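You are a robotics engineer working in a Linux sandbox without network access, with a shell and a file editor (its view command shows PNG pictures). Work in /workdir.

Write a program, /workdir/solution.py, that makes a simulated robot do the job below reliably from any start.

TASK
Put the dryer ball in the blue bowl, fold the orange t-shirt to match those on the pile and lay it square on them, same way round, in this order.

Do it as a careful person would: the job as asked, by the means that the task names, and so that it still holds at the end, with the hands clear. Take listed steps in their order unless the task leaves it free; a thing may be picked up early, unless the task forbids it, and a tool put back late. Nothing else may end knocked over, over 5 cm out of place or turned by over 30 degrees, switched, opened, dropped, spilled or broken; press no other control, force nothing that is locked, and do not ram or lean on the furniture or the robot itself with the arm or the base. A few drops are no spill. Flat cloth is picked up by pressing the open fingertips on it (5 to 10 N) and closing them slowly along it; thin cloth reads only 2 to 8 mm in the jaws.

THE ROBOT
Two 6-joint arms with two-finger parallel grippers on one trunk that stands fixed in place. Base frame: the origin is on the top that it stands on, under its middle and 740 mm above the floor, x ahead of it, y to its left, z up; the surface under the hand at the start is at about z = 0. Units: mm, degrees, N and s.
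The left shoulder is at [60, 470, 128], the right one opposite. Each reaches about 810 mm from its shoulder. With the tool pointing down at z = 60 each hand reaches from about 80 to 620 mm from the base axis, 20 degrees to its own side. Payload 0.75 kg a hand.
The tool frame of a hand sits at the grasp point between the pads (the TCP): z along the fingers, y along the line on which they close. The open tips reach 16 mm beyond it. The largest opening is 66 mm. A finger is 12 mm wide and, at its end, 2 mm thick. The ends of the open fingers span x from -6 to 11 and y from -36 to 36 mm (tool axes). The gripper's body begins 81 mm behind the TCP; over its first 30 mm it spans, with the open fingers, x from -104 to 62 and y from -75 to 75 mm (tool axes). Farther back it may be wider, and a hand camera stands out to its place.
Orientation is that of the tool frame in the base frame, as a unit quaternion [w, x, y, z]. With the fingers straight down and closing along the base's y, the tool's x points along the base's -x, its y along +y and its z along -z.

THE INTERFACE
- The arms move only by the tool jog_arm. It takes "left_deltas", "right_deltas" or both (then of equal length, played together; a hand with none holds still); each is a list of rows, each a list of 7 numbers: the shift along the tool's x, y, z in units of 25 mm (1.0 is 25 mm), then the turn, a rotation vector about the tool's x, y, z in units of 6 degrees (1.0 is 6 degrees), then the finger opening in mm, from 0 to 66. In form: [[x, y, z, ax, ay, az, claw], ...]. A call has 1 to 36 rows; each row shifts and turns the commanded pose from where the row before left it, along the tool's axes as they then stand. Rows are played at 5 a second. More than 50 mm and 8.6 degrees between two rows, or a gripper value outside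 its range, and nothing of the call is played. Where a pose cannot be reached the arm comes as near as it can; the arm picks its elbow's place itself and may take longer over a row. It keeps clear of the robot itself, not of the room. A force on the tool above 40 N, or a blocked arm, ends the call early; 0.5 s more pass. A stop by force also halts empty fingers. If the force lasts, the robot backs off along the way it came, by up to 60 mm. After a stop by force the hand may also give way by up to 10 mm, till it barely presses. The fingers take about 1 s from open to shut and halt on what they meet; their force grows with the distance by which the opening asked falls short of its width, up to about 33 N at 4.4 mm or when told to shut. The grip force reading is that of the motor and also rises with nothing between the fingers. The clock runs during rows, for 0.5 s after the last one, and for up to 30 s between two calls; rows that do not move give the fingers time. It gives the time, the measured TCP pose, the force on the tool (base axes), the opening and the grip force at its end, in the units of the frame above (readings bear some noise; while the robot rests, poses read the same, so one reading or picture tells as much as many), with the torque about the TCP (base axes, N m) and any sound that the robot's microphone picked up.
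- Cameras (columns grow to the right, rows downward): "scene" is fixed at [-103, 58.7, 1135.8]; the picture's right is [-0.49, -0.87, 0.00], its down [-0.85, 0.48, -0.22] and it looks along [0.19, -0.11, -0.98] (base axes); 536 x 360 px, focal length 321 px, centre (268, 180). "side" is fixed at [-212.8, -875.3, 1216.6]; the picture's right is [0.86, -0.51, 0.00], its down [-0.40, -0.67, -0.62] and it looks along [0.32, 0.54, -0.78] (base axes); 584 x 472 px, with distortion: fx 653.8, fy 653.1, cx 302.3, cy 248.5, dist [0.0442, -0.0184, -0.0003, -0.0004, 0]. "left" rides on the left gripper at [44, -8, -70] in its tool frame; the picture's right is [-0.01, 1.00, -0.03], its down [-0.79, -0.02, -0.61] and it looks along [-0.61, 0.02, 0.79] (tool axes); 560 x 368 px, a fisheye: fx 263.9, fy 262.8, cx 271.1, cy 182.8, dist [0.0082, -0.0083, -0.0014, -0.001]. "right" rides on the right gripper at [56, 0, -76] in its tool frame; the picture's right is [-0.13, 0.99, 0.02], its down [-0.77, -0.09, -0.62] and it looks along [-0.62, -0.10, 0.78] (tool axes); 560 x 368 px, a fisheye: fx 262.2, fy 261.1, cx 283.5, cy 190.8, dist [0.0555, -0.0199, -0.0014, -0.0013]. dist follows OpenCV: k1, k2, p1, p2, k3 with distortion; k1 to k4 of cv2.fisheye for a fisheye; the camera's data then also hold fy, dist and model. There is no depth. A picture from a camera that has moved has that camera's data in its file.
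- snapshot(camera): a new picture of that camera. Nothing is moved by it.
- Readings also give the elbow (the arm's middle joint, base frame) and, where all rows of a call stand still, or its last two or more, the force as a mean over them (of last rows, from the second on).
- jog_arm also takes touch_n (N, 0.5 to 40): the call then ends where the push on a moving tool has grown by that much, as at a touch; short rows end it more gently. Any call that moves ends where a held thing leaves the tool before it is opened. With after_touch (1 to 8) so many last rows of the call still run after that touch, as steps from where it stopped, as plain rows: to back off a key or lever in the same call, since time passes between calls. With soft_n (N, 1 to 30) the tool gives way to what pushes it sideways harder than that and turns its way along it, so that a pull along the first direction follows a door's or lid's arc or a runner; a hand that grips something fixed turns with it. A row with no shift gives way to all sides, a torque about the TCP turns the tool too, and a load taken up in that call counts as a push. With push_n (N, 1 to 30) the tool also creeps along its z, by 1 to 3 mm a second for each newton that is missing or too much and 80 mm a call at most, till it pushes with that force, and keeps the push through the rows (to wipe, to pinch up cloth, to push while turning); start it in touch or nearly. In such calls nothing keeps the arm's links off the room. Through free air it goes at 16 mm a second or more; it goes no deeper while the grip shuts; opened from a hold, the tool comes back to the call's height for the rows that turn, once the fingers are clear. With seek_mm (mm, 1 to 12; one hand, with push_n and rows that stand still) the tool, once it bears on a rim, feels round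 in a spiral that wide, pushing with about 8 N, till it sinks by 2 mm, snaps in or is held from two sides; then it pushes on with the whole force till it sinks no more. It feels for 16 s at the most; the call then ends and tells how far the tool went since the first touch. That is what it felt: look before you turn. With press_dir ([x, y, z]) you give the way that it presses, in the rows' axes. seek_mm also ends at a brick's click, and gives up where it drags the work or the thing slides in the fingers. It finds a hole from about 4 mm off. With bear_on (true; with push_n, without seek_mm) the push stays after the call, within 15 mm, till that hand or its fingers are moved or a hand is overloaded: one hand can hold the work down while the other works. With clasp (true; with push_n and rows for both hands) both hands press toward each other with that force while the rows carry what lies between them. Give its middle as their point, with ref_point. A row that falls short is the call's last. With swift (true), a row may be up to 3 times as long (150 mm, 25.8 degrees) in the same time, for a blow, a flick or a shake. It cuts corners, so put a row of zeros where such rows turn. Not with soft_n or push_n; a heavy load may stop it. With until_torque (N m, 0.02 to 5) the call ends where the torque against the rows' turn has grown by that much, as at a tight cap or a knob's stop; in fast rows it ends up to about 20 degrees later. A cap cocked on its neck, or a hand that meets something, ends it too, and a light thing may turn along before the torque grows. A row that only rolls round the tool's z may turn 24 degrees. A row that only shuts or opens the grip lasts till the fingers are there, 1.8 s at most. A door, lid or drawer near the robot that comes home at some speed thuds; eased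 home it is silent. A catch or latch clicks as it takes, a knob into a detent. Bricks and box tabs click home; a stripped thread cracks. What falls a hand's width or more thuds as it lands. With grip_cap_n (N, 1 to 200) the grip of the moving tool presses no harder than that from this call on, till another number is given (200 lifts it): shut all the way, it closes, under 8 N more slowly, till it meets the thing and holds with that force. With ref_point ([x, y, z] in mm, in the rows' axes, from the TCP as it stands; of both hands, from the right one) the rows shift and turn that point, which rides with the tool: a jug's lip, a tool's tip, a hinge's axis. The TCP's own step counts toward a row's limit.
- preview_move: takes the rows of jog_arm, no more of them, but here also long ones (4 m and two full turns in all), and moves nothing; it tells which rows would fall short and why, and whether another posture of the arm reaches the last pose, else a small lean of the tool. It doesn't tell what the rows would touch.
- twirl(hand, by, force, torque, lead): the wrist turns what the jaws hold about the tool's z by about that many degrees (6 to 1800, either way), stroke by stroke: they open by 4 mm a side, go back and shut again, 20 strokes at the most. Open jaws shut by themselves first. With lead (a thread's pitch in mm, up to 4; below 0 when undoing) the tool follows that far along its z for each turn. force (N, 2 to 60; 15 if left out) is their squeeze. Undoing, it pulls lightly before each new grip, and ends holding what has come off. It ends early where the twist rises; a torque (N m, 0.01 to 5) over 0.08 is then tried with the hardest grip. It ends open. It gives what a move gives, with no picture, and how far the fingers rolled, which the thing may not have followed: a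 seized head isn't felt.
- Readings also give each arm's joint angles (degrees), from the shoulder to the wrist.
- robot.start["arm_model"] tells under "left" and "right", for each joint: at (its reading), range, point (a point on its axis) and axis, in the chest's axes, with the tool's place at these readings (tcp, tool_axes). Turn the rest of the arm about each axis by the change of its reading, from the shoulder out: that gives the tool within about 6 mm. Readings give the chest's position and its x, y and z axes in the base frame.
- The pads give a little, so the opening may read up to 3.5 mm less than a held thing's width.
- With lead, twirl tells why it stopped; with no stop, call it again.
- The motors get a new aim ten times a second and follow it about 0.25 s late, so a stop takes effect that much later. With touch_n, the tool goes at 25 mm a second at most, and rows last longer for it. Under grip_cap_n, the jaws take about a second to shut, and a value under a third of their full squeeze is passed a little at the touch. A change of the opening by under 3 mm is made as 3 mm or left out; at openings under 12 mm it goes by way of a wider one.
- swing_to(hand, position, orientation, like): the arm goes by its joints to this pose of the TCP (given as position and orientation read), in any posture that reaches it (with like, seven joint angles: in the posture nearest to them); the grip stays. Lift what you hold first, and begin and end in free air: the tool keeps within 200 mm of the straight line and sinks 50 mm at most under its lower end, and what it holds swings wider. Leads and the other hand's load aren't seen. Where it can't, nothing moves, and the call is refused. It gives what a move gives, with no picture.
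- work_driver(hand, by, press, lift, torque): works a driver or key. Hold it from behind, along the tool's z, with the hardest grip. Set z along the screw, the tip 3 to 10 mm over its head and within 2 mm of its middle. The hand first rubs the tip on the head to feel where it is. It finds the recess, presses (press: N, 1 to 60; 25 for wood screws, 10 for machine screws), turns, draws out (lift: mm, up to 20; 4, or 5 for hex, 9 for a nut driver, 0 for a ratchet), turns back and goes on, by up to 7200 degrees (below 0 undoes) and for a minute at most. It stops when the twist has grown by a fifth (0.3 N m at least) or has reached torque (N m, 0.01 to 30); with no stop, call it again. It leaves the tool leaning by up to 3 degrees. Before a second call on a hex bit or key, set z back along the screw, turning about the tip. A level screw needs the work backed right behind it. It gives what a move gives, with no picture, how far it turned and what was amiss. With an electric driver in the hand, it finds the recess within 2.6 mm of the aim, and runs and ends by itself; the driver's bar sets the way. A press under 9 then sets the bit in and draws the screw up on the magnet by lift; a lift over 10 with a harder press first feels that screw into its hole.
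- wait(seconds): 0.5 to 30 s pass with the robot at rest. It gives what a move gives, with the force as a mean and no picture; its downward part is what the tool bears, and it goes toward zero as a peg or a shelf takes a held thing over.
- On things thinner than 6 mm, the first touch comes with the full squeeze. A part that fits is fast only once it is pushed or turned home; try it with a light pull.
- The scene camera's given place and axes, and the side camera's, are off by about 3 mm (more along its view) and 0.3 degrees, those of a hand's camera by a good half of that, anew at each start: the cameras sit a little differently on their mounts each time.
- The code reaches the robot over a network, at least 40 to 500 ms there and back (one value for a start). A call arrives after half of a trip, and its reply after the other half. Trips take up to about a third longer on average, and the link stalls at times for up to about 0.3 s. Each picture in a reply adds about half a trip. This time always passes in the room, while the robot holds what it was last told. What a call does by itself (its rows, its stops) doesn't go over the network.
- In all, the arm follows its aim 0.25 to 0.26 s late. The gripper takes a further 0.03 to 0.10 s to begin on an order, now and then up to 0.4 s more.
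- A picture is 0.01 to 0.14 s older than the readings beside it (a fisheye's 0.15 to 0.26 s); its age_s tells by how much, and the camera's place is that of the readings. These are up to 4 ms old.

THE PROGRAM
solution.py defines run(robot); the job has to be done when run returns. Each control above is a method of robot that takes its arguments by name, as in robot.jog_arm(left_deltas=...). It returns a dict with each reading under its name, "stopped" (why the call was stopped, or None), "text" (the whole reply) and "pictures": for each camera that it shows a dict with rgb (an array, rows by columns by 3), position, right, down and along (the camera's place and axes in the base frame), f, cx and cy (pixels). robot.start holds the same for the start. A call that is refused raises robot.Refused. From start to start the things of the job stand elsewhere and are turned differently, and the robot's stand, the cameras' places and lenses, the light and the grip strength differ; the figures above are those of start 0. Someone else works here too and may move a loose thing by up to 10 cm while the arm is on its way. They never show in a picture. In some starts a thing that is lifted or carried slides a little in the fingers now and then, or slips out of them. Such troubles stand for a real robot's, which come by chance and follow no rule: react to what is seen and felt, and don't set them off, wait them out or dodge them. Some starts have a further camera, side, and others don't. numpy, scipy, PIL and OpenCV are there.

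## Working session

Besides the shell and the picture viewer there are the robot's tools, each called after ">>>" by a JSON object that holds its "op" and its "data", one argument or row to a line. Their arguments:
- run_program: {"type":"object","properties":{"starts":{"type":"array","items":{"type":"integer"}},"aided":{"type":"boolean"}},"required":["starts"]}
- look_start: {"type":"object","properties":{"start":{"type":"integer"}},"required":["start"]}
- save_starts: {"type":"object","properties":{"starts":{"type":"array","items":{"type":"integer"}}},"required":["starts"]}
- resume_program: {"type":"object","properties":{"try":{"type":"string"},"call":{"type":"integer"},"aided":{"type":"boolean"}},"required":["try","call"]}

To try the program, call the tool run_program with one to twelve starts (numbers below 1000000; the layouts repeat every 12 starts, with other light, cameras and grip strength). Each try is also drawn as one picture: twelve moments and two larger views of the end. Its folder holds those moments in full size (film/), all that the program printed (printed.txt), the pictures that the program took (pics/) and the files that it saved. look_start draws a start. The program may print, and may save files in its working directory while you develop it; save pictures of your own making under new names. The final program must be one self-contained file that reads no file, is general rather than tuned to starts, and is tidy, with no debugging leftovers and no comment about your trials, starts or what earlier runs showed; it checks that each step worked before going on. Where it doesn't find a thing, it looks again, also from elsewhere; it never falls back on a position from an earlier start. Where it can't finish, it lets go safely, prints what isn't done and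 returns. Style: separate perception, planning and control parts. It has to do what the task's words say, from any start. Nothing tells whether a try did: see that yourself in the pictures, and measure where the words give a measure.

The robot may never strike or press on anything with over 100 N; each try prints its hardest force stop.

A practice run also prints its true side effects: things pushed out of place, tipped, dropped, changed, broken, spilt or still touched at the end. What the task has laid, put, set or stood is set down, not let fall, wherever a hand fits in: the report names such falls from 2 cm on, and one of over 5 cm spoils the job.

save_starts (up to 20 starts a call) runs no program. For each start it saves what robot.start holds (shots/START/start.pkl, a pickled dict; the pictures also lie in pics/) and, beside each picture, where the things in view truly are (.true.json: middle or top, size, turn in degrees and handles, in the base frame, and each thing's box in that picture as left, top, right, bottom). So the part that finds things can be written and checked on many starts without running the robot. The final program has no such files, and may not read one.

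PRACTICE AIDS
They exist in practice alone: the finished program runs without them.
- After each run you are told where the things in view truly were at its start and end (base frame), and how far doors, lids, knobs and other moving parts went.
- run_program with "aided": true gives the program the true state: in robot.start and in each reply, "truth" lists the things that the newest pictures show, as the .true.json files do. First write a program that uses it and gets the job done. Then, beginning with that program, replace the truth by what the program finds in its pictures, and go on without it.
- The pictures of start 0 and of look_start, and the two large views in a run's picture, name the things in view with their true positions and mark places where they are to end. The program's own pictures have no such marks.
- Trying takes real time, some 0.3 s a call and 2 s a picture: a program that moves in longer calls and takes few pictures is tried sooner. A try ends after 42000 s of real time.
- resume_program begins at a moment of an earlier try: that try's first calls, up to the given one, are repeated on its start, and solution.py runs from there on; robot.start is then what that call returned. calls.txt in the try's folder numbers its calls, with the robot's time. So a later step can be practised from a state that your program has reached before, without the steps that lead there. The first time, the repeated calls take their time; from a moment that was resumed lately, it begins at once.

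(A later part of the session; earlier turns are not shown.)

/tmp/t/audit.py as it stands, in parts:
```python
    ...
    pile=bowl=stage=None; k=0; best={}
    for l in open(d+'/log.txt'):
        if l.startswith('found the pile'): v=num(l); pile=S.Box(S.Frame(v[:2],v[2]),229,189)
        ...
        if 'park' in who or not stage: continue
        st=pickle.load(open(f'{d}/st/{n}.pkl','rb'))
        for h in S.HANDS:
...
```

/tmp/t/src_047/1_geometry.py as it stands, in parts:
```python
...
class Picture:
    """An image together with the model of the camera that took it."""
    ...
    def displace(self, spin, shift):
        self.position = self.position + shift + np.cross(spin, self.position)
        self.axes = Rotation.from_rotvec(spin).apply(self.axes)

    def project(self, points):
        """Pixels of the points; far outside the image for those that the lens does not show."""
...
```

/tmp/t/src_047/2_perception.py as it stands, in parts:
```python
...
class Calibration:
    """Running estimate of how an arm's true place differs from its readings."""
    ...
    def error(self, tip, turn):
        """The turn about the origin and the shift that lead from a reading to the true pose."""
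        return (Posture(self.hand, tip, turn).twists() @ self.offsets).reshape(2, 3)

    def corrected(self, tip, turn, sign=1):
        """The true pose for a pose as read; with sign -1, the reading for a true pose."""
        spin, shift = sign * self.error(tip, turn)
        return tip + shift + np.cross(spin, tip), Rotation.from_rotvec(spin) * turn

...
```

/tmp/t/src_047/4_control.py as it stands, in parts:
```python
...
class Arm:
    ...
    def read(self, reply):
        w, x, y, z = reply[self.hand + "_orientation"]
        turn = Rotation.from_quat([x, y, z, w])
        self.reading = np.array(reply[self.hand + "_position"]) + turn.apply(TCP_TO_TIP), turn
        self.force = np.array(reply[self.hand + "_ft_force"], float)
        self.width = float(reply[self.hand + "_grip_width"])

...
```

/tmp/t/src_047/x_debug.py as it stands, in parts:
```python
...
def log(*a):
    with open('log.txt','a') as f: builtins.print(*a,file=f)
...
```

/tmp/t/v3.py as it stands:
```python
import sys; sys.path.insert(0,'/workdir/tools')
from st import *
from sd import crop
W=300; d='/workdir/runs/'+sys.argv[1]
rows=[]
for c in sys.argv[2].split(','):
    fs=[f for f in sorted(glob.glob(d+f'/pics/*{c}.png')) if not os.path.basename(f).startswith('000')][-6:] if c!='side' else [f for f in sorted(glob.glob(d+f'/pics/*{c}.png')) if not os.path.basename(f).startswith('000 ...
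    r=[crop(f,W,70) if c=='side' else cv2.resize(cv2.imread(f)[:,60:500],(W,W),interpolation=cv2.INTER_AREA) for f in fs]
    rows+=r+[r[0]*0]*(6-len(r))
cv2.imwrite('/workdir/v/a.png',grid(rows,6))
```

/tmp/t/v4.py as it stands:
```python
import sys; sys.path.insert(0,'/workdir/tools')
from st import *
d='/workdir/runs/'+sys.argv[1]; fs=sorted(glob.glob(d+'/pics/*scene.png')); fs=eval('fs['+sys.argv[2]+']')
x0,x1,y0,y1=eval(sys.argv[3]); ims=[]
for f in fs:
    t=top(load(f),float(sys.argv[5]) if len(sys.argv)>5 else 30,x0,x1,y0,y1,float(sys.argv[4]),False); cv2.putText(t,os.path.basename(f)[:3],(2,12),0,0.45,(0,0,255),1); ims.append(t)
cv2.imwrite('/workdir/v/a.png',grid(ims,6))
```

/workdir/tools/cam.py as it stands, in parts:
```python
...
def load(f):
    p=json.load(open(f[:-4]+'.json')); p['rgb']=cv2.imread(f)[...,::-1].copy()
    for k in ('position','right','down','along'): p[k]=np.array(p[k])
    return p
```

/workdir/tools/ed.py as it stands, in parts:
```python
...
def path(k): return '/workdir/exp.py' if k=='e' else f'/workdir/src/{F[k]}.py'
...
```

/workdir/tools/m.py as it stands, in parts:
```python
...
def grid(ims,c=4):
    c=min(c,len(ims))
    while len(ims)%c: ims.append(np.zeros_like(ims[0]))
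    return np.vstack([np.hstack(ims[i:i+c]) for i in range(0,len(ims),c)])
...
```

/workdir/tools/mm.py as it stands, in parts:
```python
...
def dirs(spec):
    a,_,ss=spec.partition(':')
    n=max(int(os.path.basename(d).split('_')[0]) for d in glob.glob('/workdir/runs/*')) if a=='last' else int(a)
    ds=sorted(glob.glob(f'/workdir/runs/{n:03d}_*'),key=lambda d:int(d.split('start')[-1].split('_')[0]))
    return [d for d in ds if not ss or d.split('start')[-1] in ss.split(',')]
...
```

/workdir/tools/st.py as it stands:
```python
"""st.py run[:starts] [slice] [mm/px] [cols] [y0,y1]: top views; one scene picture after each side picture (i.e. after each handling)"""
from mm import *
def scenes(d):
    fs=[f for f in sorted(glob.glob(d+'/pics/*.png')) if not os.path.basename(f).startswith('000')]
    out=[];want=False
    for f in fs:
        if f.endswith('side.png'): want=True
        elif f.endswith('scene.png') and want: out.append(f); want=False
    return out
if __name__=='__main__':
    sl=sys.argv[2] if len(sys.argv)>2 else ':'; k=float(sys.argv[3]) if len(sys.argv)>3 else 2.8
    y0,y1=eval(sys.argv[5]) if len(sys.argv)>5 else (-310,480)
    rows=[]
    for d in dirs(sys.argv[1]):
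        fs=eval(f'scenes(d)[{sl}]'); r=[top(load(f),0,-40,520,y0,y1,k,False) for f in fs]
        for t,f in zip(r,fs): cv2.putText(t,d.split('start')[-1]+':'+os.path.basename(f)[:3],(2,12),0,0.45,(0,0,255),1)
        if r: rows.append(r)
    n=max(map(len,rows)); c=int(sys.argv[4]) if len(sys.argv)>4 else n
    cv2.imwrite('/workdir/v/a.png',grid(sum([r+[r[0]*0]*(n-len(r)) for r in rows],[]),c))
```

```bash
cd /workdir; r=$(ls runs | tail -1); tools/lg $r 70 170 | grep -v 'slab\|true ball\|stroke\|final l\|found' | sed 's/ open.*//'; rm -f v/a.png; cd tools; python /tmp/t/v3.py $r side,left,right
```

```text
   truth 204 [[363, -10, 30], [370, 22, 14], [315, -20, 5], [362, -1, 0]] neck [421.0, 5.0, -4.0]
   truth 205 [[363, -10, 30], [370, 22, 14], [315, -20, 5], [362, -1, 0]] neck [421.0, 5.0, -4.0]
   truth 206 [[363, -10, 30], [370, 22, 14], [315, -20, 5], [362, -1, 0]] neck [421.0, 5.0, -4.0]
PROF parcel L237 W186
   truth 207 [[363, -10, 30], [370, 22, 14], [315, -20, 5], [362, -1, 0]] neck [421.0, 5.0, -4.0]
[208 312s/6] go/take l[360 86 60] e[2 2 6] F[ 1 -1 3] w44.5 L12 | r[365 -64 60] e[ 1 -2 5] F[1 1 3] w42.8 L12
   truth 209 [[363, -10, 30], [370, 22, 14], [315, -20, 5], [362, -1, 0]] neck [421.0, 5.0, -4.0]
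[212 315s/18] pinch/press l[357 81 4] e[1 0 6] F[ 1 -2 6] w44.5 L12 | r[365 -60 6] e[2 0 8] F[ 0 -1 8] w43.2 L12
[213 316s/27] pinch/press l[357 81 4] e[1 0 9] F[ 1 0 15] w45.2 L12
[214 318s/65] take/pinch l[362 52 0] e[ 5 -2 10] F[ 4 -3 11] w3.7 L24 | r[369 -32 5] e[ 7 1 12] F[ 4 4 13] w6.5 L24
   truth 218 [[369, -10, 26], [375, 14, 22], [319, -12, 6], [364, 3, 7]] neck [424.0, 8.0, 10.0]
[219 321s/113] run/go l[323 74 89] e[-1 -1 -6] F[ 6 -8 -3] w3.4 L44 | r[329 -56 88] e[ 0 1 -7] F[ 7 7 -3] w6.1 L44
   truth 223 [[317, -28, 98], [336, 16, 86], [300, -26, 49], [329, -8, 80]] neck [385.0, -1.0, 66.0]
[224 323s/149] run/go l[237 72 171] e[ 1 1 -3] F[ 6 -7 -1] w3.4 L54 | r[244 -62 171] e[ 2 -1 -3] F[ 6 7 -1] w5.1 L54
   truth 228 [[214, -36, 152], [175, 18, 52], [217, 7, 71], [231, 12, 115]] neck [287.0, 2.0, 172.0]
[229 325s/173] run/go l[235 74 254] e[ -1 3 -10] F[ 1 -2 -5] w3.4 L54 | r[242 -63 253] e[ 0 -2 -11] F[ 1 0 -6] w5.1 L54
   truth 233 [[214, -36, 235], [180, 19, 134], [220, 8, 152], [231, 12, 197]] neck [286.0, 3.0, 256.0]
[234 332s/240] run/go l[408 339 194] e[-2 2 -2] F[10 1 0] w3.4 L48 | r[397 205 184] e[ 0 -1 -12] F[-2 -2 -2] w5.1 L64
   truth 238 [[370, 207, 140], [367, 236, 62], [395, 309, 75], [366, 235, 69]] neck [357.0, 275.0, 168.0]
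[239 336s/305] run/go l[261 365 87] e[-1 1 3] F[1 0 4] w3.4 L31 | r[252 230 83] e[ 3 -3 -1] F[ -6 -19 -1] w5.1 L41
[240 337s/317] go/catch_up l[262 365 85] e[-1 1 2] F[0 0 4] w3.4 L31 | r[250 231 83] e[ 4 -3 -1] F[2 4 3] w5.1 L41
[241 338s/336] _lg/let_go l[262 365 85] e[-1 0 2] F[-1 1 1] w24.5 L31 | r[248 232 82] e[ 2 -1 -2] F[2 8 2] w24.1 L41
[242 340s/352] _lg/let_go l[258 377 138] e[-6 -1 -4] F[ 0 -1 -5] w24.5 L32 | r[244 216 139] e[ -1 -1 -21] F[ 7 22 3] w24.1 L41
TOPVIEW 7
   truth 254 [[254, 243, 60], [349, 235, 59], [349, 322, 57], [336, 236, 62]] neck [199.0, 291.0, 58.0]
PROF final L240 W210 a-5 [ 9 -4]
```

View /workdir/v/a.png

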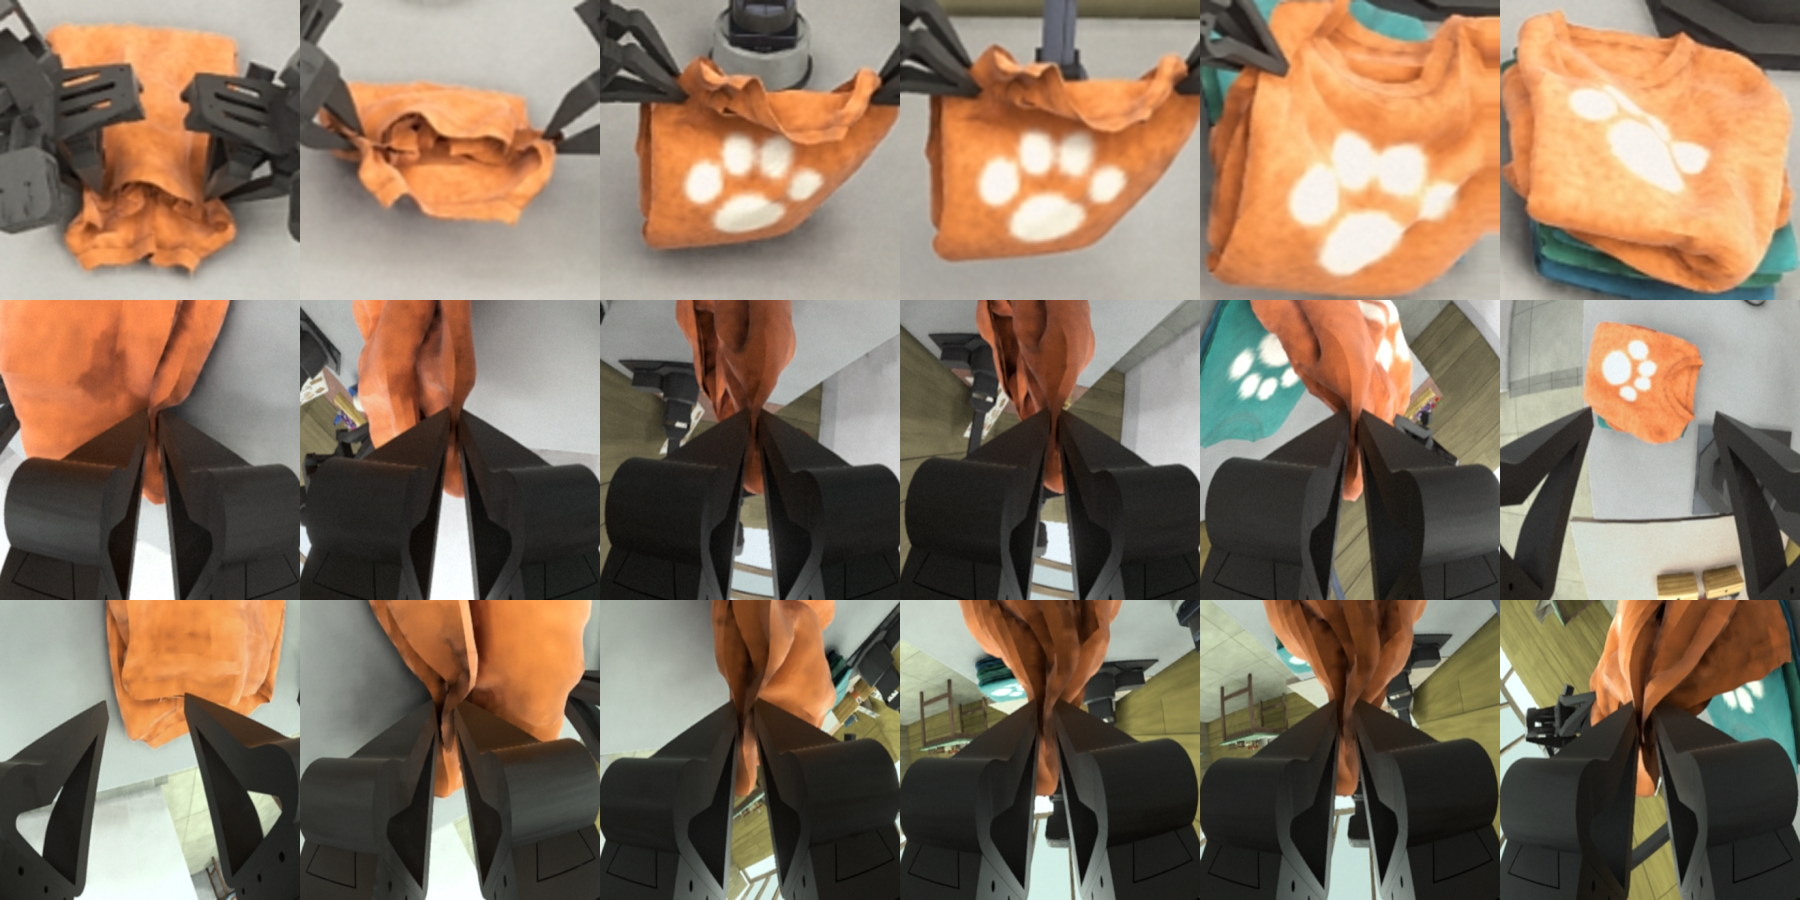

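```bash
cd /workdir; cat > tools/pg.py <<'E'
"""pg.py run:starts[+..]: top views from both hand cams before the plough grip, with where the fingers landed (green) and shut (red)"""
from st import *
import re,pickle
sys.path.insert(0,'/workdir'); import solution as S
def views(d):
    L=open(d+'/log.txt').read().split('\n'); idx=[i for i,l in enumerate(L) if 'lift_parcel/take' in l or 'go/take' in l]
    if not idx: return
    i=idx[-1]; N=lambda l:int(l[1:].split()[0]); n0=N(L[i]); k=[j for j in range(i,len(L)) if 'take/pinch' in L[j]][0]; n1=N(L[k])
    fs=sorted(glob.glob(d+'/pics/*.png')); cam=[f.split('_')[-1][:-4] for f in fs]
    js=[k for k in range(len(fs)-4) if cam[k:k+5]==['scene','left','right','scene','side']] or [k for k in range(len(fs)-4) if cam[k:k+4]==['scene','left','right','side']][:1]
    j=js[-1]; ST=lambda n:pickle.load(open(f'{d}/st/{n}.pkl','rb')); out={}
    for h,f in zip(S.HANDS,fs[j+1:j+3]):
        c=S.Calibration(h); c.offsets=ST(n1)[h][2]; p=S.Picture(load(f)); p.displace(*c.error(*ST(n0)[h][4]))
        tip,turn=c.corrected(*ST(n1-1)[h][4]); op=ST(n1-1)[h][1]
        out[h]=(p,[tip+turn.apply([0,s*op/2,0]) for s in(1,-1)],c.corrected(*ST(n1)[h][4])[0])
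    return out,re.findall(r'w[\d.]+',L[k])
if __name__=='__main__':
  ims=[]
  for r in sys.argv[1].split('+'):
    for d in dirs(r):
      v=views(d)
      if not v: continue
      for (h,(p,F,T)),w in zip(v[0].items(),v[1]):
        c=np.mean(F,0); xs=c[0]+70-np.arange(0,150,.75); ys=c[1]+55-np.arange(0,112,.75)
        P=np.dstack([*np.meshgrid(xs,ys,indexing='ij'),np.full((len(xs),len(ys)),12.)]); q=np.float32(p.project(P))
        t=cv2.remap(p.rgb,q[...,0],q[...,1],1); g=t.mean(2); g=np.clip((g-np.median(g))*4+140,0,255); t=np.uint8(np.dstack([g]*3))
        px=lambda a:(int((ys[0]-a[1])/.75),int((xs[0]-a[0])/.75))
        for a in F: cv2.line(t,px(a+[6,0,0]),px(a-[6,0,0]),(0,255,0),2)
        cv2.circle(t,px(T),2,(0,0,255),-1); cv2.putText(t,d[-3:]+h[0]+' '+w,(2,196),0,0.42,(0,0,255),1); ims.append(t)
  cv2.imwrite('/workdir/v/a.png',grid(ims,12))
E
cd tools; rm -f ../v/a.png; python pg.py 043+047+048
```

```text
(no output)
```

View /workdir/v/a.png

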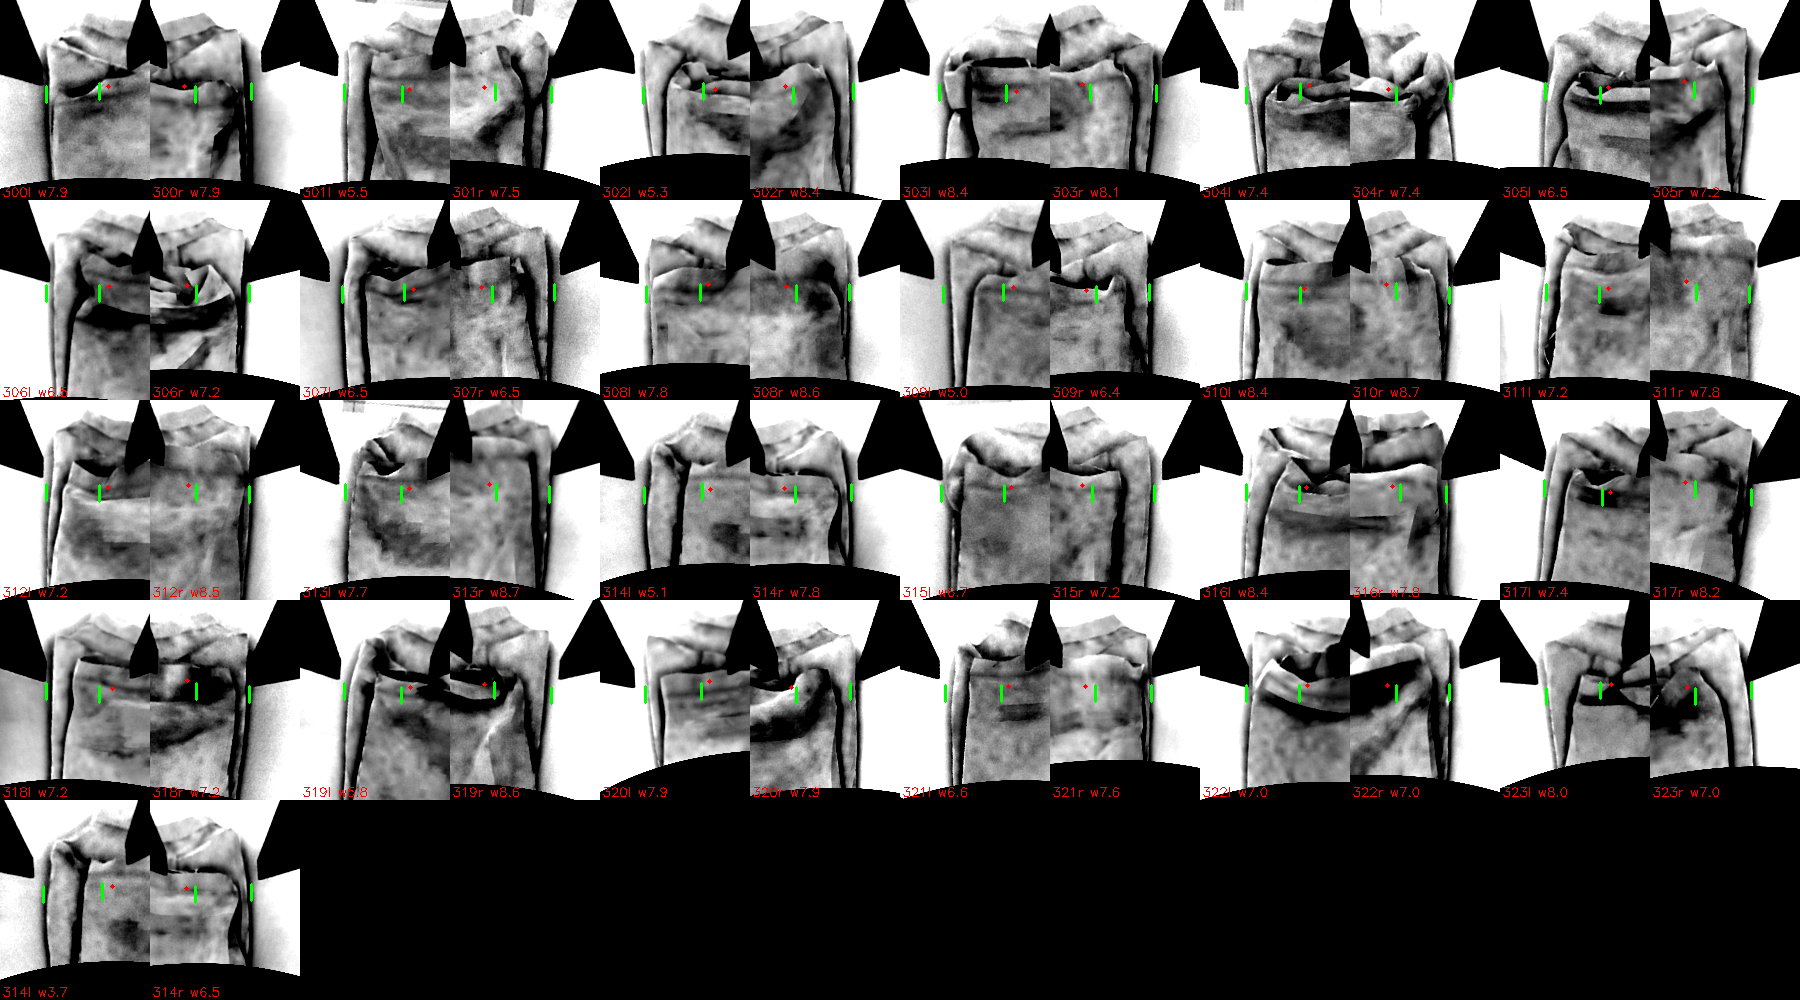

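```bash
cd /workdir; sed -n '/^def largest/,/^def find_pile/p;/^class Shirt/,/^def fit_body/p' src/2_perception.py | head -150; grep -n '^def \|^class \|^[A-Z_, ]* =' src/2_perception.py | cut -c1-130; cd tools; rm -f ../v/a.png; python /tmp/t/v4.py 046_start309 1: '(40,440,70,470)' 1.33 74
```

```text
def largest(mask):
    labels, count = ndimage.label(mask)
    return labels == 1 + np.argmax(np.bincount(labels.ravel())[1:]) if count else mask


def border(mask, smoothing=1.5):
    """The outer border of a mask's largest part as (row, column), with its outward normals."""
    contours, _ = cv2.findContours(mask.astype(np.uint8), cv2.RETR_EXTERNAL, cv2.CHAIN_APPROX_NONE)
    cells = max(contours, key=cv2.contourArea)[:, 0, ::-1].astype(float)
    tangents = ndimage.gaussian_filter1d(cells, 2.5 * smoothing, axis=0, order=1, mode="wrap")
    normals = tangents[:, ::-1] * [1, -1]
    normals /= np.maximum(np.linalg.norm(normals, axis=1, keepdims=True), 1e-9)
    cells = ndimage.gaussian_filter1d(cells, smoothing, axis=0, mode="wrap")
    return Outline(cells + 0.5 * normals, normals)


def outline_of(mask):
    cells, normals = border(mask)
    return Outline(GRID_ORIGIN + CELL * cells, normals)


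def area(mask):
    return mask.sum() * CELL**2


def whole_patch(mask, seen, least_area):
    """The largest patch of a mask with its holes filled, unless it is small or partly unseen."""
    patch = ndimage.binary_fill_holes(largest(ndimage.binary_opening(mask & seen, iterations=2)))
    cut_off = (ndimage.binary_dilation(patch, iterations=2) & ~seen).any()
    return None if cut_off or area(patch) < least_area else patch


def box_around(mask, toward):
    """The rectangle that a mask's straight edges follow, its length roughly toward a bearing."""
    points, normals = outline_of(mask)
    facing = np.degrees(np.arctan2(normals[:, 1], normals[:, 0]))
    angle = cv2.minAreaRect(points.astype(np.float32))[2]
    for _ in range(3):
        misses = wrapped(facing - angle, 90)
        angle += np.average(misses, weights=np.exp(-(misses / 14) ** 2))
    frame = Frame((0, 0), toward + wrapped(angle - toward, 90))
    low, high = np.percentile(frame.to_local(points), [2, 98], axis=0)
    return Box(Frame(frame.to_world((low + high) / 2), frame.angle), *(high - low))


def ball_rims(picture, image, centres, radius, step):
    """The image's values, every step degrees, round the outlines of balls at these centres."""
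    sight = centres - picture.position
    first = np.cross(sight, [0.0, 1.0, 0.0])
    first, second = (v / np.linalg.norm(v, axis=1, keepdims=True)
                     for v in (first, np.cross(sight, first)))
    cos, sin = heading(np.arange(0, 360, step))[..., None]
    spokes = cos * first[:, None] + sin * second[:, None]
    return sampled(image, picture.project(centres[:, None] + radius * spokes))


def contrast(first, second):
    """The squared difference between colours, in which tint counts for more than brightness."""
    step = first - second
    return np.sum(step**2, axis=-1) + 12 * (step[..., 0] - step[..., 2]) ** 2


def roundness(picture, colours, centres, radius, band, step):
    """The share of each ball's outline that shows as an edge between pale colours."""
    inner, rim, outer, beyond = (ball_rims(picture, colours, centres, radius + offset, step)
                                 for offset in (-band, 0, band, 13))
    across = contrast(inner, outer)
    along = contrast(np.roll(rim, 1, axis=1), np.roll(rim, -1, axis=1))
    along *= (2.5 * band / (radius * np.radians(step))) ** 2
    edges = (across - along) / (across + along + 0.025**2)
    return np.mean(edges * (pale(inner, 0.45) & pale(outer, 0.35) & pale(beyond, 0.4)), axis=1)


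def fit_ball(picture, colours, rough):
    band = max(2.0, 1.3 * np.linalg.norm(rough - picture.position) / picture.focal[0])
    near, fits = np.arange(-8, 8.1, 1.0), []
    for radius in np.arange(23.0, 31.0):
        centres = level_points(rough[0] + near, rough[1] + near, radius).reshape(-1, 3)
        scores = roundness(picture, colours, centres, radius, band, 7.5)
        fits.append((scores.max(), Round(centres[np.argmax(scores), :2], radius)))
    return max(fits, key=lambda fit: fit[0])


def find_ball(picture, expected=None):
    """The ball on the open table. Where it is expected, a fainter outline will do."""
    colours = cv2.GaussianBlur(balanced(picture), (0, 0), 1.0)
    centres = level_points(range(-160, 480, 5), range(-560, 560, 5), 26).reshape(-1, 3)
    centres = centres[(np.abs(centres[:, 1]) < 380) | (centres[:, 0] > 160)]
    centres = centres[np.linalg.norm(centres[:, :2], axis=1) > TRUNK_RADIUS + 20]
    plain = pale(colours, 0.7).astype(np.float32)
    centres = centres[ball_rims(picture, plain, centres, 10, 45).mean(axis=1) > 0.8]
    if not len(centres):
        return None
    centres, fits = centres[np.argsort(-roundness(picture, colours, centres, 26, 3.5, 15))], []
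    while len(centres) and len(fits) < 7:
        fits.append(fit_ball(picture, colours, centres[0]))
        centres = centres[np.linalg.norm(centres - centres[0], axis=1) > 11]
    score, ball = max(fits, key=lambda fit: fit[0])
    likely = expected is not None and np.linalg.norm(ball.centre - expected) < 35
    return ball if score > (0.22 if likely else 0.42) else None


def glimpse(picture, colour, z):
    """The middle of the largest patch of a colour, even if the picture shows only part of it."""
    colours, seen = from_above(picture, z)
    patch = largest(ndimage.binary_opening(colour(colours) & seen, iterations=2))
    return GRID[patch].mean(axis=0) if area(patch) > 1500 else None


def find_bowl(picture):
    colours, seen = from_above(picture, BOWL_RIM)
    patch = whole_patch(deep_blue(colours), seen, 4000)
    if patch is None:
        return None
    centre, radius = cv2.minEnclosingCircle(outline_of(patch).points.astype(np.float32))
    hull = cv2.contourArea(cv2.convexHull(GRID[patch].astype(np.float32)))
    return Round(np.array(centre), radius) if hull > 0.75 * np.pi * radius**2 else None


def ball_in_bowl(picture):
    """Whether the bowl holds the ball; None if the picture does not show the bowl."""
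    bowl = find_bowl(picture)
    if bowl is None:
        return None
    inside = pale(from_above(picture, BOWL_RIM)[0], 0.7) & (bowl.distance(GRID) < -6)
    return area(ndimage.binary_opening(inside, iterations=3)) > 800


def find_pile(picture):
class Shirt:
    """The orange shirt from above. Later pictures fill in what the earlier ones do not show."""

    def __init__(self, pictures, z=CLOTH_LEVEL):
        cloth, white, known = np.zeros((3, *GRID.shape[:2]), bool)
        near = (np.abs(GRID[..., 1]) < 590) & (GRID[..., 0] > -150)
        for picture in pictures:
            colours, seen = from_above(picture, z)
            fresh = seen & (colours.max(axis=2) > 0.45) & ~ndimage.binary_erosion(known, iterations=2)
            cloth |= fresh & orange(colours * near[..., None])
            white |= fresh & pale(colours, 0.85)
            known |= fresh
        cloth = largest(ndimage.binary_opening(cloth))
        self.mask = ndimage.binary_fill_holes(cloth)
        self.area = area(self.mask)
        self.white = white
        self.outline = outline_of(self.mask) if self.mask.any() else None
        unknown = ndimage.binary_opening(~known & ~self.mask, iterations=8)
        self.cut_off = GRID[self.mask & ndimage.binary_dilation(unknown, iterations=3)]

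    @property
5:CELL = 2.0
6:GRID_ORIGIN = np.array([-240.0, -620.0])
7:GRID = GRID_ORIGIN + CELL * np.moveaxis(np.indices((430, 620)), 0, -1)
8:CLOTH_LEVEL, PARCEL_LEVEL, BOWL_RIM, PILE_TOP = 4.0, 14.0, 40.0, 60.0
9:STACK_LEVEL = PILE_TOP + PARCEL_LEVEL
11:PILE_RIM = 8.0
17:def sampled(image, pixels):
22:def level_points(xs, ys, z):
27:def balanced(picture):
38:def from_above(picture, z):
44:def pale(colours, least):
48:def deep_blue(colours):
53:def teal(colours):
58:def orange(colours):
67:def largest(mask):
72:def border(mask, smoothing=1.5):
83:def outline_of(mask):
88:def area(mask):
92:def whole_patch(mask, seen, least_area):
99:def box_around(mask, toward):
112:def ball_rims(picture, image, centres, radius, step):
123:def contrast(first, second):
129:def roundness(picture, colours, centres, radius, band, step):
140:def fit_ball(picture, colours, rough):
150:def find_ball(picture, expected=None):
169:def glimpse(picture, colour, z):
176:def find_bowl(picture):
186:def ball_in_bowl(picture):
195:def find_pile(picture):
210:def find_front_edge(picture):
229:class Shirt:
281:def has_moved(picture, colour, z, mask):
289:def shirt_edge_rays(picture):
300:def fit_body(outline, widths=(265, 345), length=200):
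328:def find_sleeves(outline):
349:def find_corner(shirt, hem, direction):
357:def lies_spread(shirt, body):
363:def flares(shirt, body, side):
370:def shows_front(shirt, parcel):
376:class Calibration:
```

View /workdir/v/a.png

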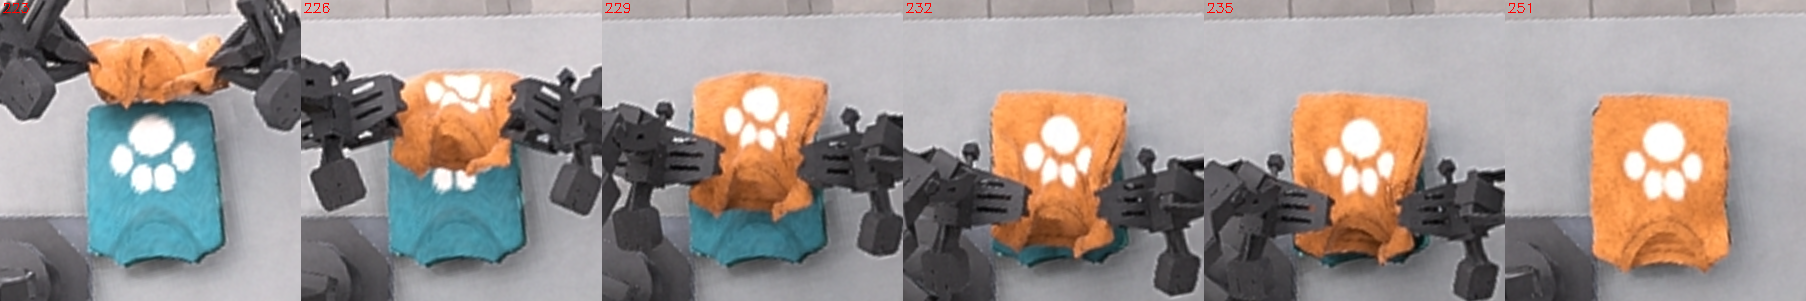

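```bash
cd /workdir; wc -l src/*.py; cat mk mkf; cat /tmp/t/exp_batch.py; grep -n "^def \|^class \|^    def " src/[1-5]_*.py | awk -F: '{printf "%s:%s:%s\n",$1,$2,$3}' | sed 's/src\///' | cut -c1-110
```

```text
   205 src/1_geometry.py
   430 src/2_perception.py
   494 src/3_planning.py
   258 src/4_control.py
   404 src/5_task.py
   118 src/x_base.py
    76 src/x_debug.py
    90 src/x_exp.py
  2075 total
#!/bin/sh
cd /workdir; cat src/[1-5]_*.py src/x_debug.py exp.py > solution.py; python tools/lint.py solution.py; date
#!/bin/sh
cd /workdir; cat src/[1-5]_*.py > solution.py; python tools/lint.py solution.py; date
def prof(name,sh,F,levels):
    log('PROF',name,*[f"{sh.extent(F.point(a,0),F.angle+90):.0f}+{sh.extent(F.point(a,0),F.angle-90):.0f}" for a in levels])
def final(j):
    rig=j.rig; pile=j.room.pile; rig.park(); rig.picture('side')
    rig.travel({'left':viewpoint('left',np.clip(pile.frame.origin,0,(330,400)))}); rig.picture('left'); log('TOPVIEW',len(PICS['left'])); f=j.locate_stacked_shirt()
    prof(f'final L{f.length:.0f} W{f.width:.0f} a{f.frame.angle-pile.frame.angle:.0f} {np.int_(pile.frame.to_local(f.frame.origin))}',j.shirt,pile.frame,())
after(None,'drawing_in',lambda r,sh,d,b,f:prof('strip',sh,b.frame,(25,200,340)))
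after(Job,'locate_parcel',lambda r,j:prof(f'parcel L{r.length:.0f} W{r.width:.0f}',j.shirt,r.frame,()))
def go(robot):
    real_run(robot); final(JOB[0])
1_geometry.py:29:class Setback(Exception)
1_geometry.py:33:def unit(vector)
1_geometry.py:37:def heading(angle)
1_geometry.py:41:def bearing(vector)
1_geometry.py:45:def wrapped(angle, period=360.0)
1_geometry.py:49:def at_height(point, z)
1_geometry.py:53:def swung(lean, toward)
1_geometry.py:59:def tool(yaw, lean=0.0, toward=0.0)
1_geometry.py:64:def yaw_of(turn)
1_geometry.py:69:def reach(hand, points)
1_geometry.py:73:def reach_bearing(hand, point)
1_geometry.py:77:class Frame
1_geometry.py:80:    def __init__(self, origin, angle)
1_geometry.py:85:    def point(self, along, across, z=0.0)
1_geometry.py:88:    def moved(self, along, across=0.0)
1_geometry.py:91:    def carried(self, before, after)
1_geometry.py:95:    def to_world(self, points)
1_geometry.py:98:    def to_local(self, points)
1_geometry.py:101:    def turned_in(self, vectors)
1_geometry.py:105:class Round(namedtuple("Round", "centre radius"))
1_geometry.py:106:    def distance(self, points)
1_geometry.py:110:class Box(namedtuple("Box", "frame length width"))
1_geometry.py:111:    def distance(self, points)
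1_geometry.py:115:    def grown(self, margin)
1_geometry.py:118:    def corners(self)
1_geometry.py:125:class Posture
1_geometry.py:128:    def __init__(self, hand, tip, turn)
1_geometry.py:150:    def feasible(self)
1_geometry.py:154:    def twists(self)
1_geometry.py:160:class Picture
1_geometry.py:163:    def __init__(self, data)
1_geometry.py:172:    def displace(self, spin, shift)
1_geometry.py:176:    def project(self, points)
1_geometry.py:194:    def shows(self, pixels, margin=2)
1_geometry.py:198:    def rays(self, pixels)
2_perception.py:17:def sampled(image, pixels)
2_perception.py:22:def level_points(xs, ys, z)
2_perception.py:27:def balanced(picture)
2_perception.py:38:def from_above(picture, z)
2_perception.py:44:def pale(colours, least)
2_perception.py:48:def deep_blue(colours)
2_perception.py:53:def teal(colours)
2_perception.py:58:def orange(colours)
2_perception.py:67:def largest(mask)
2_perception.py:72:def border(mask, smoothing=1.5)
2_perception.py:83:def outline_of(mask)
2_perception.py:88:def area(mask)
2_perception.py:92:def whole_patch(mask, seen, least_area)
2_perception.py:99:def box_around(mask, toward)
2_perception.py:112:def ball_rims(picture, image, centres, radius, step)
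2_perception.py:123:def contrast(first, second)
2_perception.py:129:def roundness(picture, colours, centres, radius, band, step)
2_perception.py:140:def fit_ball(picture, colours, rough)
2_perception.py:150:def find_ball(picture, expected=None)
2_perception.py:169:def glimpse(picture, colour, z)
2_perception.py:176:def find_bowl(picture)
2_perception.py:186:def ball_in_bowl(picture)
2_perception.py:195:def find_pile(picture)
2_perception.py:210:def find_front_edge(picture)
2_perception.py:229:class Shirt
2_perception.py:232:    def __init__(self, pictures, z=CLOTH_LEVEL)
2_perception.py:250:    def middle(self)
2_perception.py:253:    def distance(self, points)
2_perception.py:258:    def extent(self, point, direction)
2_perception.py:264:    def half_width(self, frame, along, side)
2_perception.py:267:    def centre_line(self, frame, *stations)
2_perception.py:273:    def far_end(self, frame)
2_perception.py:281:def has_moved(picture, colour, z, mask)
2_perception.py:289:def shirt_edge_rays(picture)
2_perception.py:300:def fit_body(outline, widths=(265, 345), length=200)
2_perception.py:328:def find_sleeves(outline)
2_perception.py:333:    def flank_length(angle)
2_perception.py:349:def find_corner(shirt, hem, direction)
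2_perception.py:357:def lies_spread(shirt, body)
2_perception.py:363:def flares(shirt, body, side)
2_perception.py:370:def shows_front(shirt, parcel)
2_perception.py:376:class Calibration
2_perception.py:379:    def __init__(self, hand)
2_perception.py:385:    def error(self, tip, turn)
2_perception.py:389:    def corrected(self, tip, turn, sign=1)
2_perception.py:394:    def observe_height(self, tip, turn, z, spread=1.5)
2_perception.py:401:    def observe_outline(self, tip, turn, eye, rays, outline, z=CLOTH_LEVEL, spread=2.5)
3_planning.py:24:def nearest_hand(point)
3_planning.py:28:def yaw_closing_along(hand, point, direction, roll=0.0)
3_planning.py:34:def clears_trunk(hand, tip, turn, opening)
3_planning.py:42:def standing_turn(hand, spot, closing, least_lean=0, opening=36.0)
3_planning.py:44:    def awkwardness(option)
3_planning.py:59:def share_out(things, places)
3_planning.py:61:    def effort(hands)
3_planning.py:66:def parked(hand)
3_planning.py:71:def viewpoint(hand, point)
3_planning.py:84:def route(hand, start, goal, height=TRAVEL_HEIGHT)
3_planning.py:96:class Room
3_planning.py:99:    def __init__(self, edge, bowl, pile)
3_planning.py:103:    def with_pile(self, pile)
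3_planning.py:106:    def clearance(self, points, *others)
3_planning.py:110:    def overhang(self, points)
3_planning.py:113:    def free_spot(self, *others)
3_planning.py:120:    def lane(self, x)
3_planning.py:127:    def crowding(self, place)
3_planning.py:133:    def folding_place(self)
3_planning.py:144:    def slide_for_room(self)
3_planning.py:155:def ball_turn(hand, ball, shirt, room)
3_planning.py:172:def face_grip(spot, turn, opening)
3_planning.py:177:def edge_grip(held, outward, span, turn)
3_planning.py:183:def plough_grip(held, inward, span, yaw, thickness)
3_planning.py:196:def side_grips(shirt, frame, thickness)
3_planning.py:208:def taut(grips, frame, pull)
3_planning.py:213:def rolled(hand, ahead, roll, lean)
3_planning.py:218:def fullest_roll(hand, tip, ahead, lean)
3_planning.py:225:def stretching(shirt, deeper, room)
3_planning.py:246:def spreading(shirt, deeper, body, room)
3_planning.py:269:def flattening(body)
3_planning.py:280:def laying_back(handling, holds)
3_planning.py:293:def arch(start, end, rise, first_turn, last_turn)
3_planning.py:305:def sleeve_fold(shirt, deeper, body, hand, room)
3_planning.py:328:def corner_fold(shirt, deeper, body, hand, room)
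3_planning.py:343:def drawing_in(shirt, deeper, body, fits)
3_planning.py:360:def half_fold(grips, collar)
3_planning.py:371:def lifting(shirt, deeper, parcel, hang)
3_planning.py:383:def fold_place(pile, parcel)
3_planning.py:388:def laying_on(fold, hand, hang, beyond)
3_planning.py:397:    def turn(back)
3_planning.py:410:def stacking(holds, parcel, hang, pile, beyond)
3_planning.py:420:def smoothing(holds)
3_planning.py:430:def shifting(parcel, place, z)
3_planning.py:440:def slid(pile, first, last)
3_planning.py:445:    def on_track(distance)
3_planning.py:454:def reach_beyond(pile, parcel, hang, reaches)
3_planning.py:462:def slide_for_reach(pile, distance, parcel, hang, reaches)
3_planning.py:470:def making_way(parcel, hang, room)
3_planning.py:477:def sliding(pile, first, last)
4_control.py:14:class Slip(Setback)
4_control.py:18:class Arm
4_control.py:21:    def __init__(self, hand, reply)
4_control.py:28:    def read(self, reply)
4_control.py:35:    def adopt_reading(self)
4_control.py:39:    def tip(self)
4_control.py:43:    def goal(self)
4_control.py:47:    def holds(self)
4_control.py:51:    def lag(self)
4_control.py:56:    def stiffness(self)
4_control.py:60:    def raised(self, tip, turn, angle)
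4_control.py:64:    def command_for(self, tip, turn)
4_control.py:73:    def rows_needed(self, command, speed, swift)
4_control.py:79:    def rows_to(self, command, opening, count)
4_control.py:94:class Rig
4_control.py:97:    def __init__(self, robot)
4_control.py:101:    def picture(self, camera, outline=None, z=CLOTH_LEVEL, spread=2.5)
4_control.py:112:    def fits(self, hand, waypoint)
4_control.py:118:    def travel(self, goals, height=TRAVEL_HEIGHT)
4_control.py:122:    def park(self)
4_control.py:128:    def swing_aside(self)
4_control.py:141:    def move(self, paths, **options)
4_control.py:153:    def _legs(self, hand, path)
4_control.py:164:    def _play(self, rows, options)
4_control.py:179:    def catch_up(self, direction)
4_control.py:185:    def press(self, spots, force)
4_control.py:207:    def feel_table(self, hand, spot, turn)
4_control.py:219:    def pinch(self, grips, force)
4_control.py:233:    def stroke(self, strokes, force=7.5)
4_control.py:247:    def let_go(self, hands)
5_task.py:12:class Job
5_task.py:15:    def __init__(self, robot)
5_task.py:22:    def attempt(self, name, step, tries)
5_task.py:30:    def persist(self, step, tries)
5_task.py:40:    def free_hands(self)
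5_task.py:54:    def search(self, finder, name, side, colour=None)
5_task.py:77:    def locate_pile(self)
5_task.py:80:    def locate_stacked_shirt(self)
5_task.py:83:    def locate_parcel(self)
5_task.py:89:    def locate_ball(self, expected=None)
5_task.py:92:    def look_at_shirt(self, z=CLOTH_LEVEL)
5_task.py:109:    def survey(self)
5_task.py:114:    def get_bearings(self)
5_task.py:125:    def ball_is_home(self)
5_task.py:128:    def put_ball_in_bowl(self)
5_task.py:149:    def sight_bowl(self, hand, bowl)
5_task.py:158:    def pick_ball(self, hand, ball)
5_task.py:175:    def carry_ball(self, hand, spot)
5_task.py:181:    def move_ball_to(self, hand, spot)
5_task.py:192:    def take(self, plan, z=CLOTH_LEVEL, spread=2.5)
5_task.py:211:    def follow_shirt(self)
5_task.py:217:    def carry(self, paths)
5_task.py:223:    def lay(self, paths)
5_task.py:227:    def handle(self, plan, *sight)
5_task.py:232:    def spread_shirt(self)
5_task.py:248:    def fold_side(self, hand)
5_task.py:259:    def fold_sides(self)
5_task.py:263:    def clear_hem(self)
5_task.py:275:    def fold_in_half(self)
5_task.py:288:    def track_pile(self)
5_task.py:298:    def slide_pile(self, shift, goal)
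5_task.py:305:    def make_room(self)
5_task.py:313:    def bring_pile_in_reach(self, parcel, hang)
5_task.py:330:    def put_pile_back(self)
5_task.py:338:    def lift_parcel(self, parcel, hang, inset)
5_task.py:355:    def stack(self)
5_task.py:376:    def square_up(self)
5_task.py:390:def run(robot)
```

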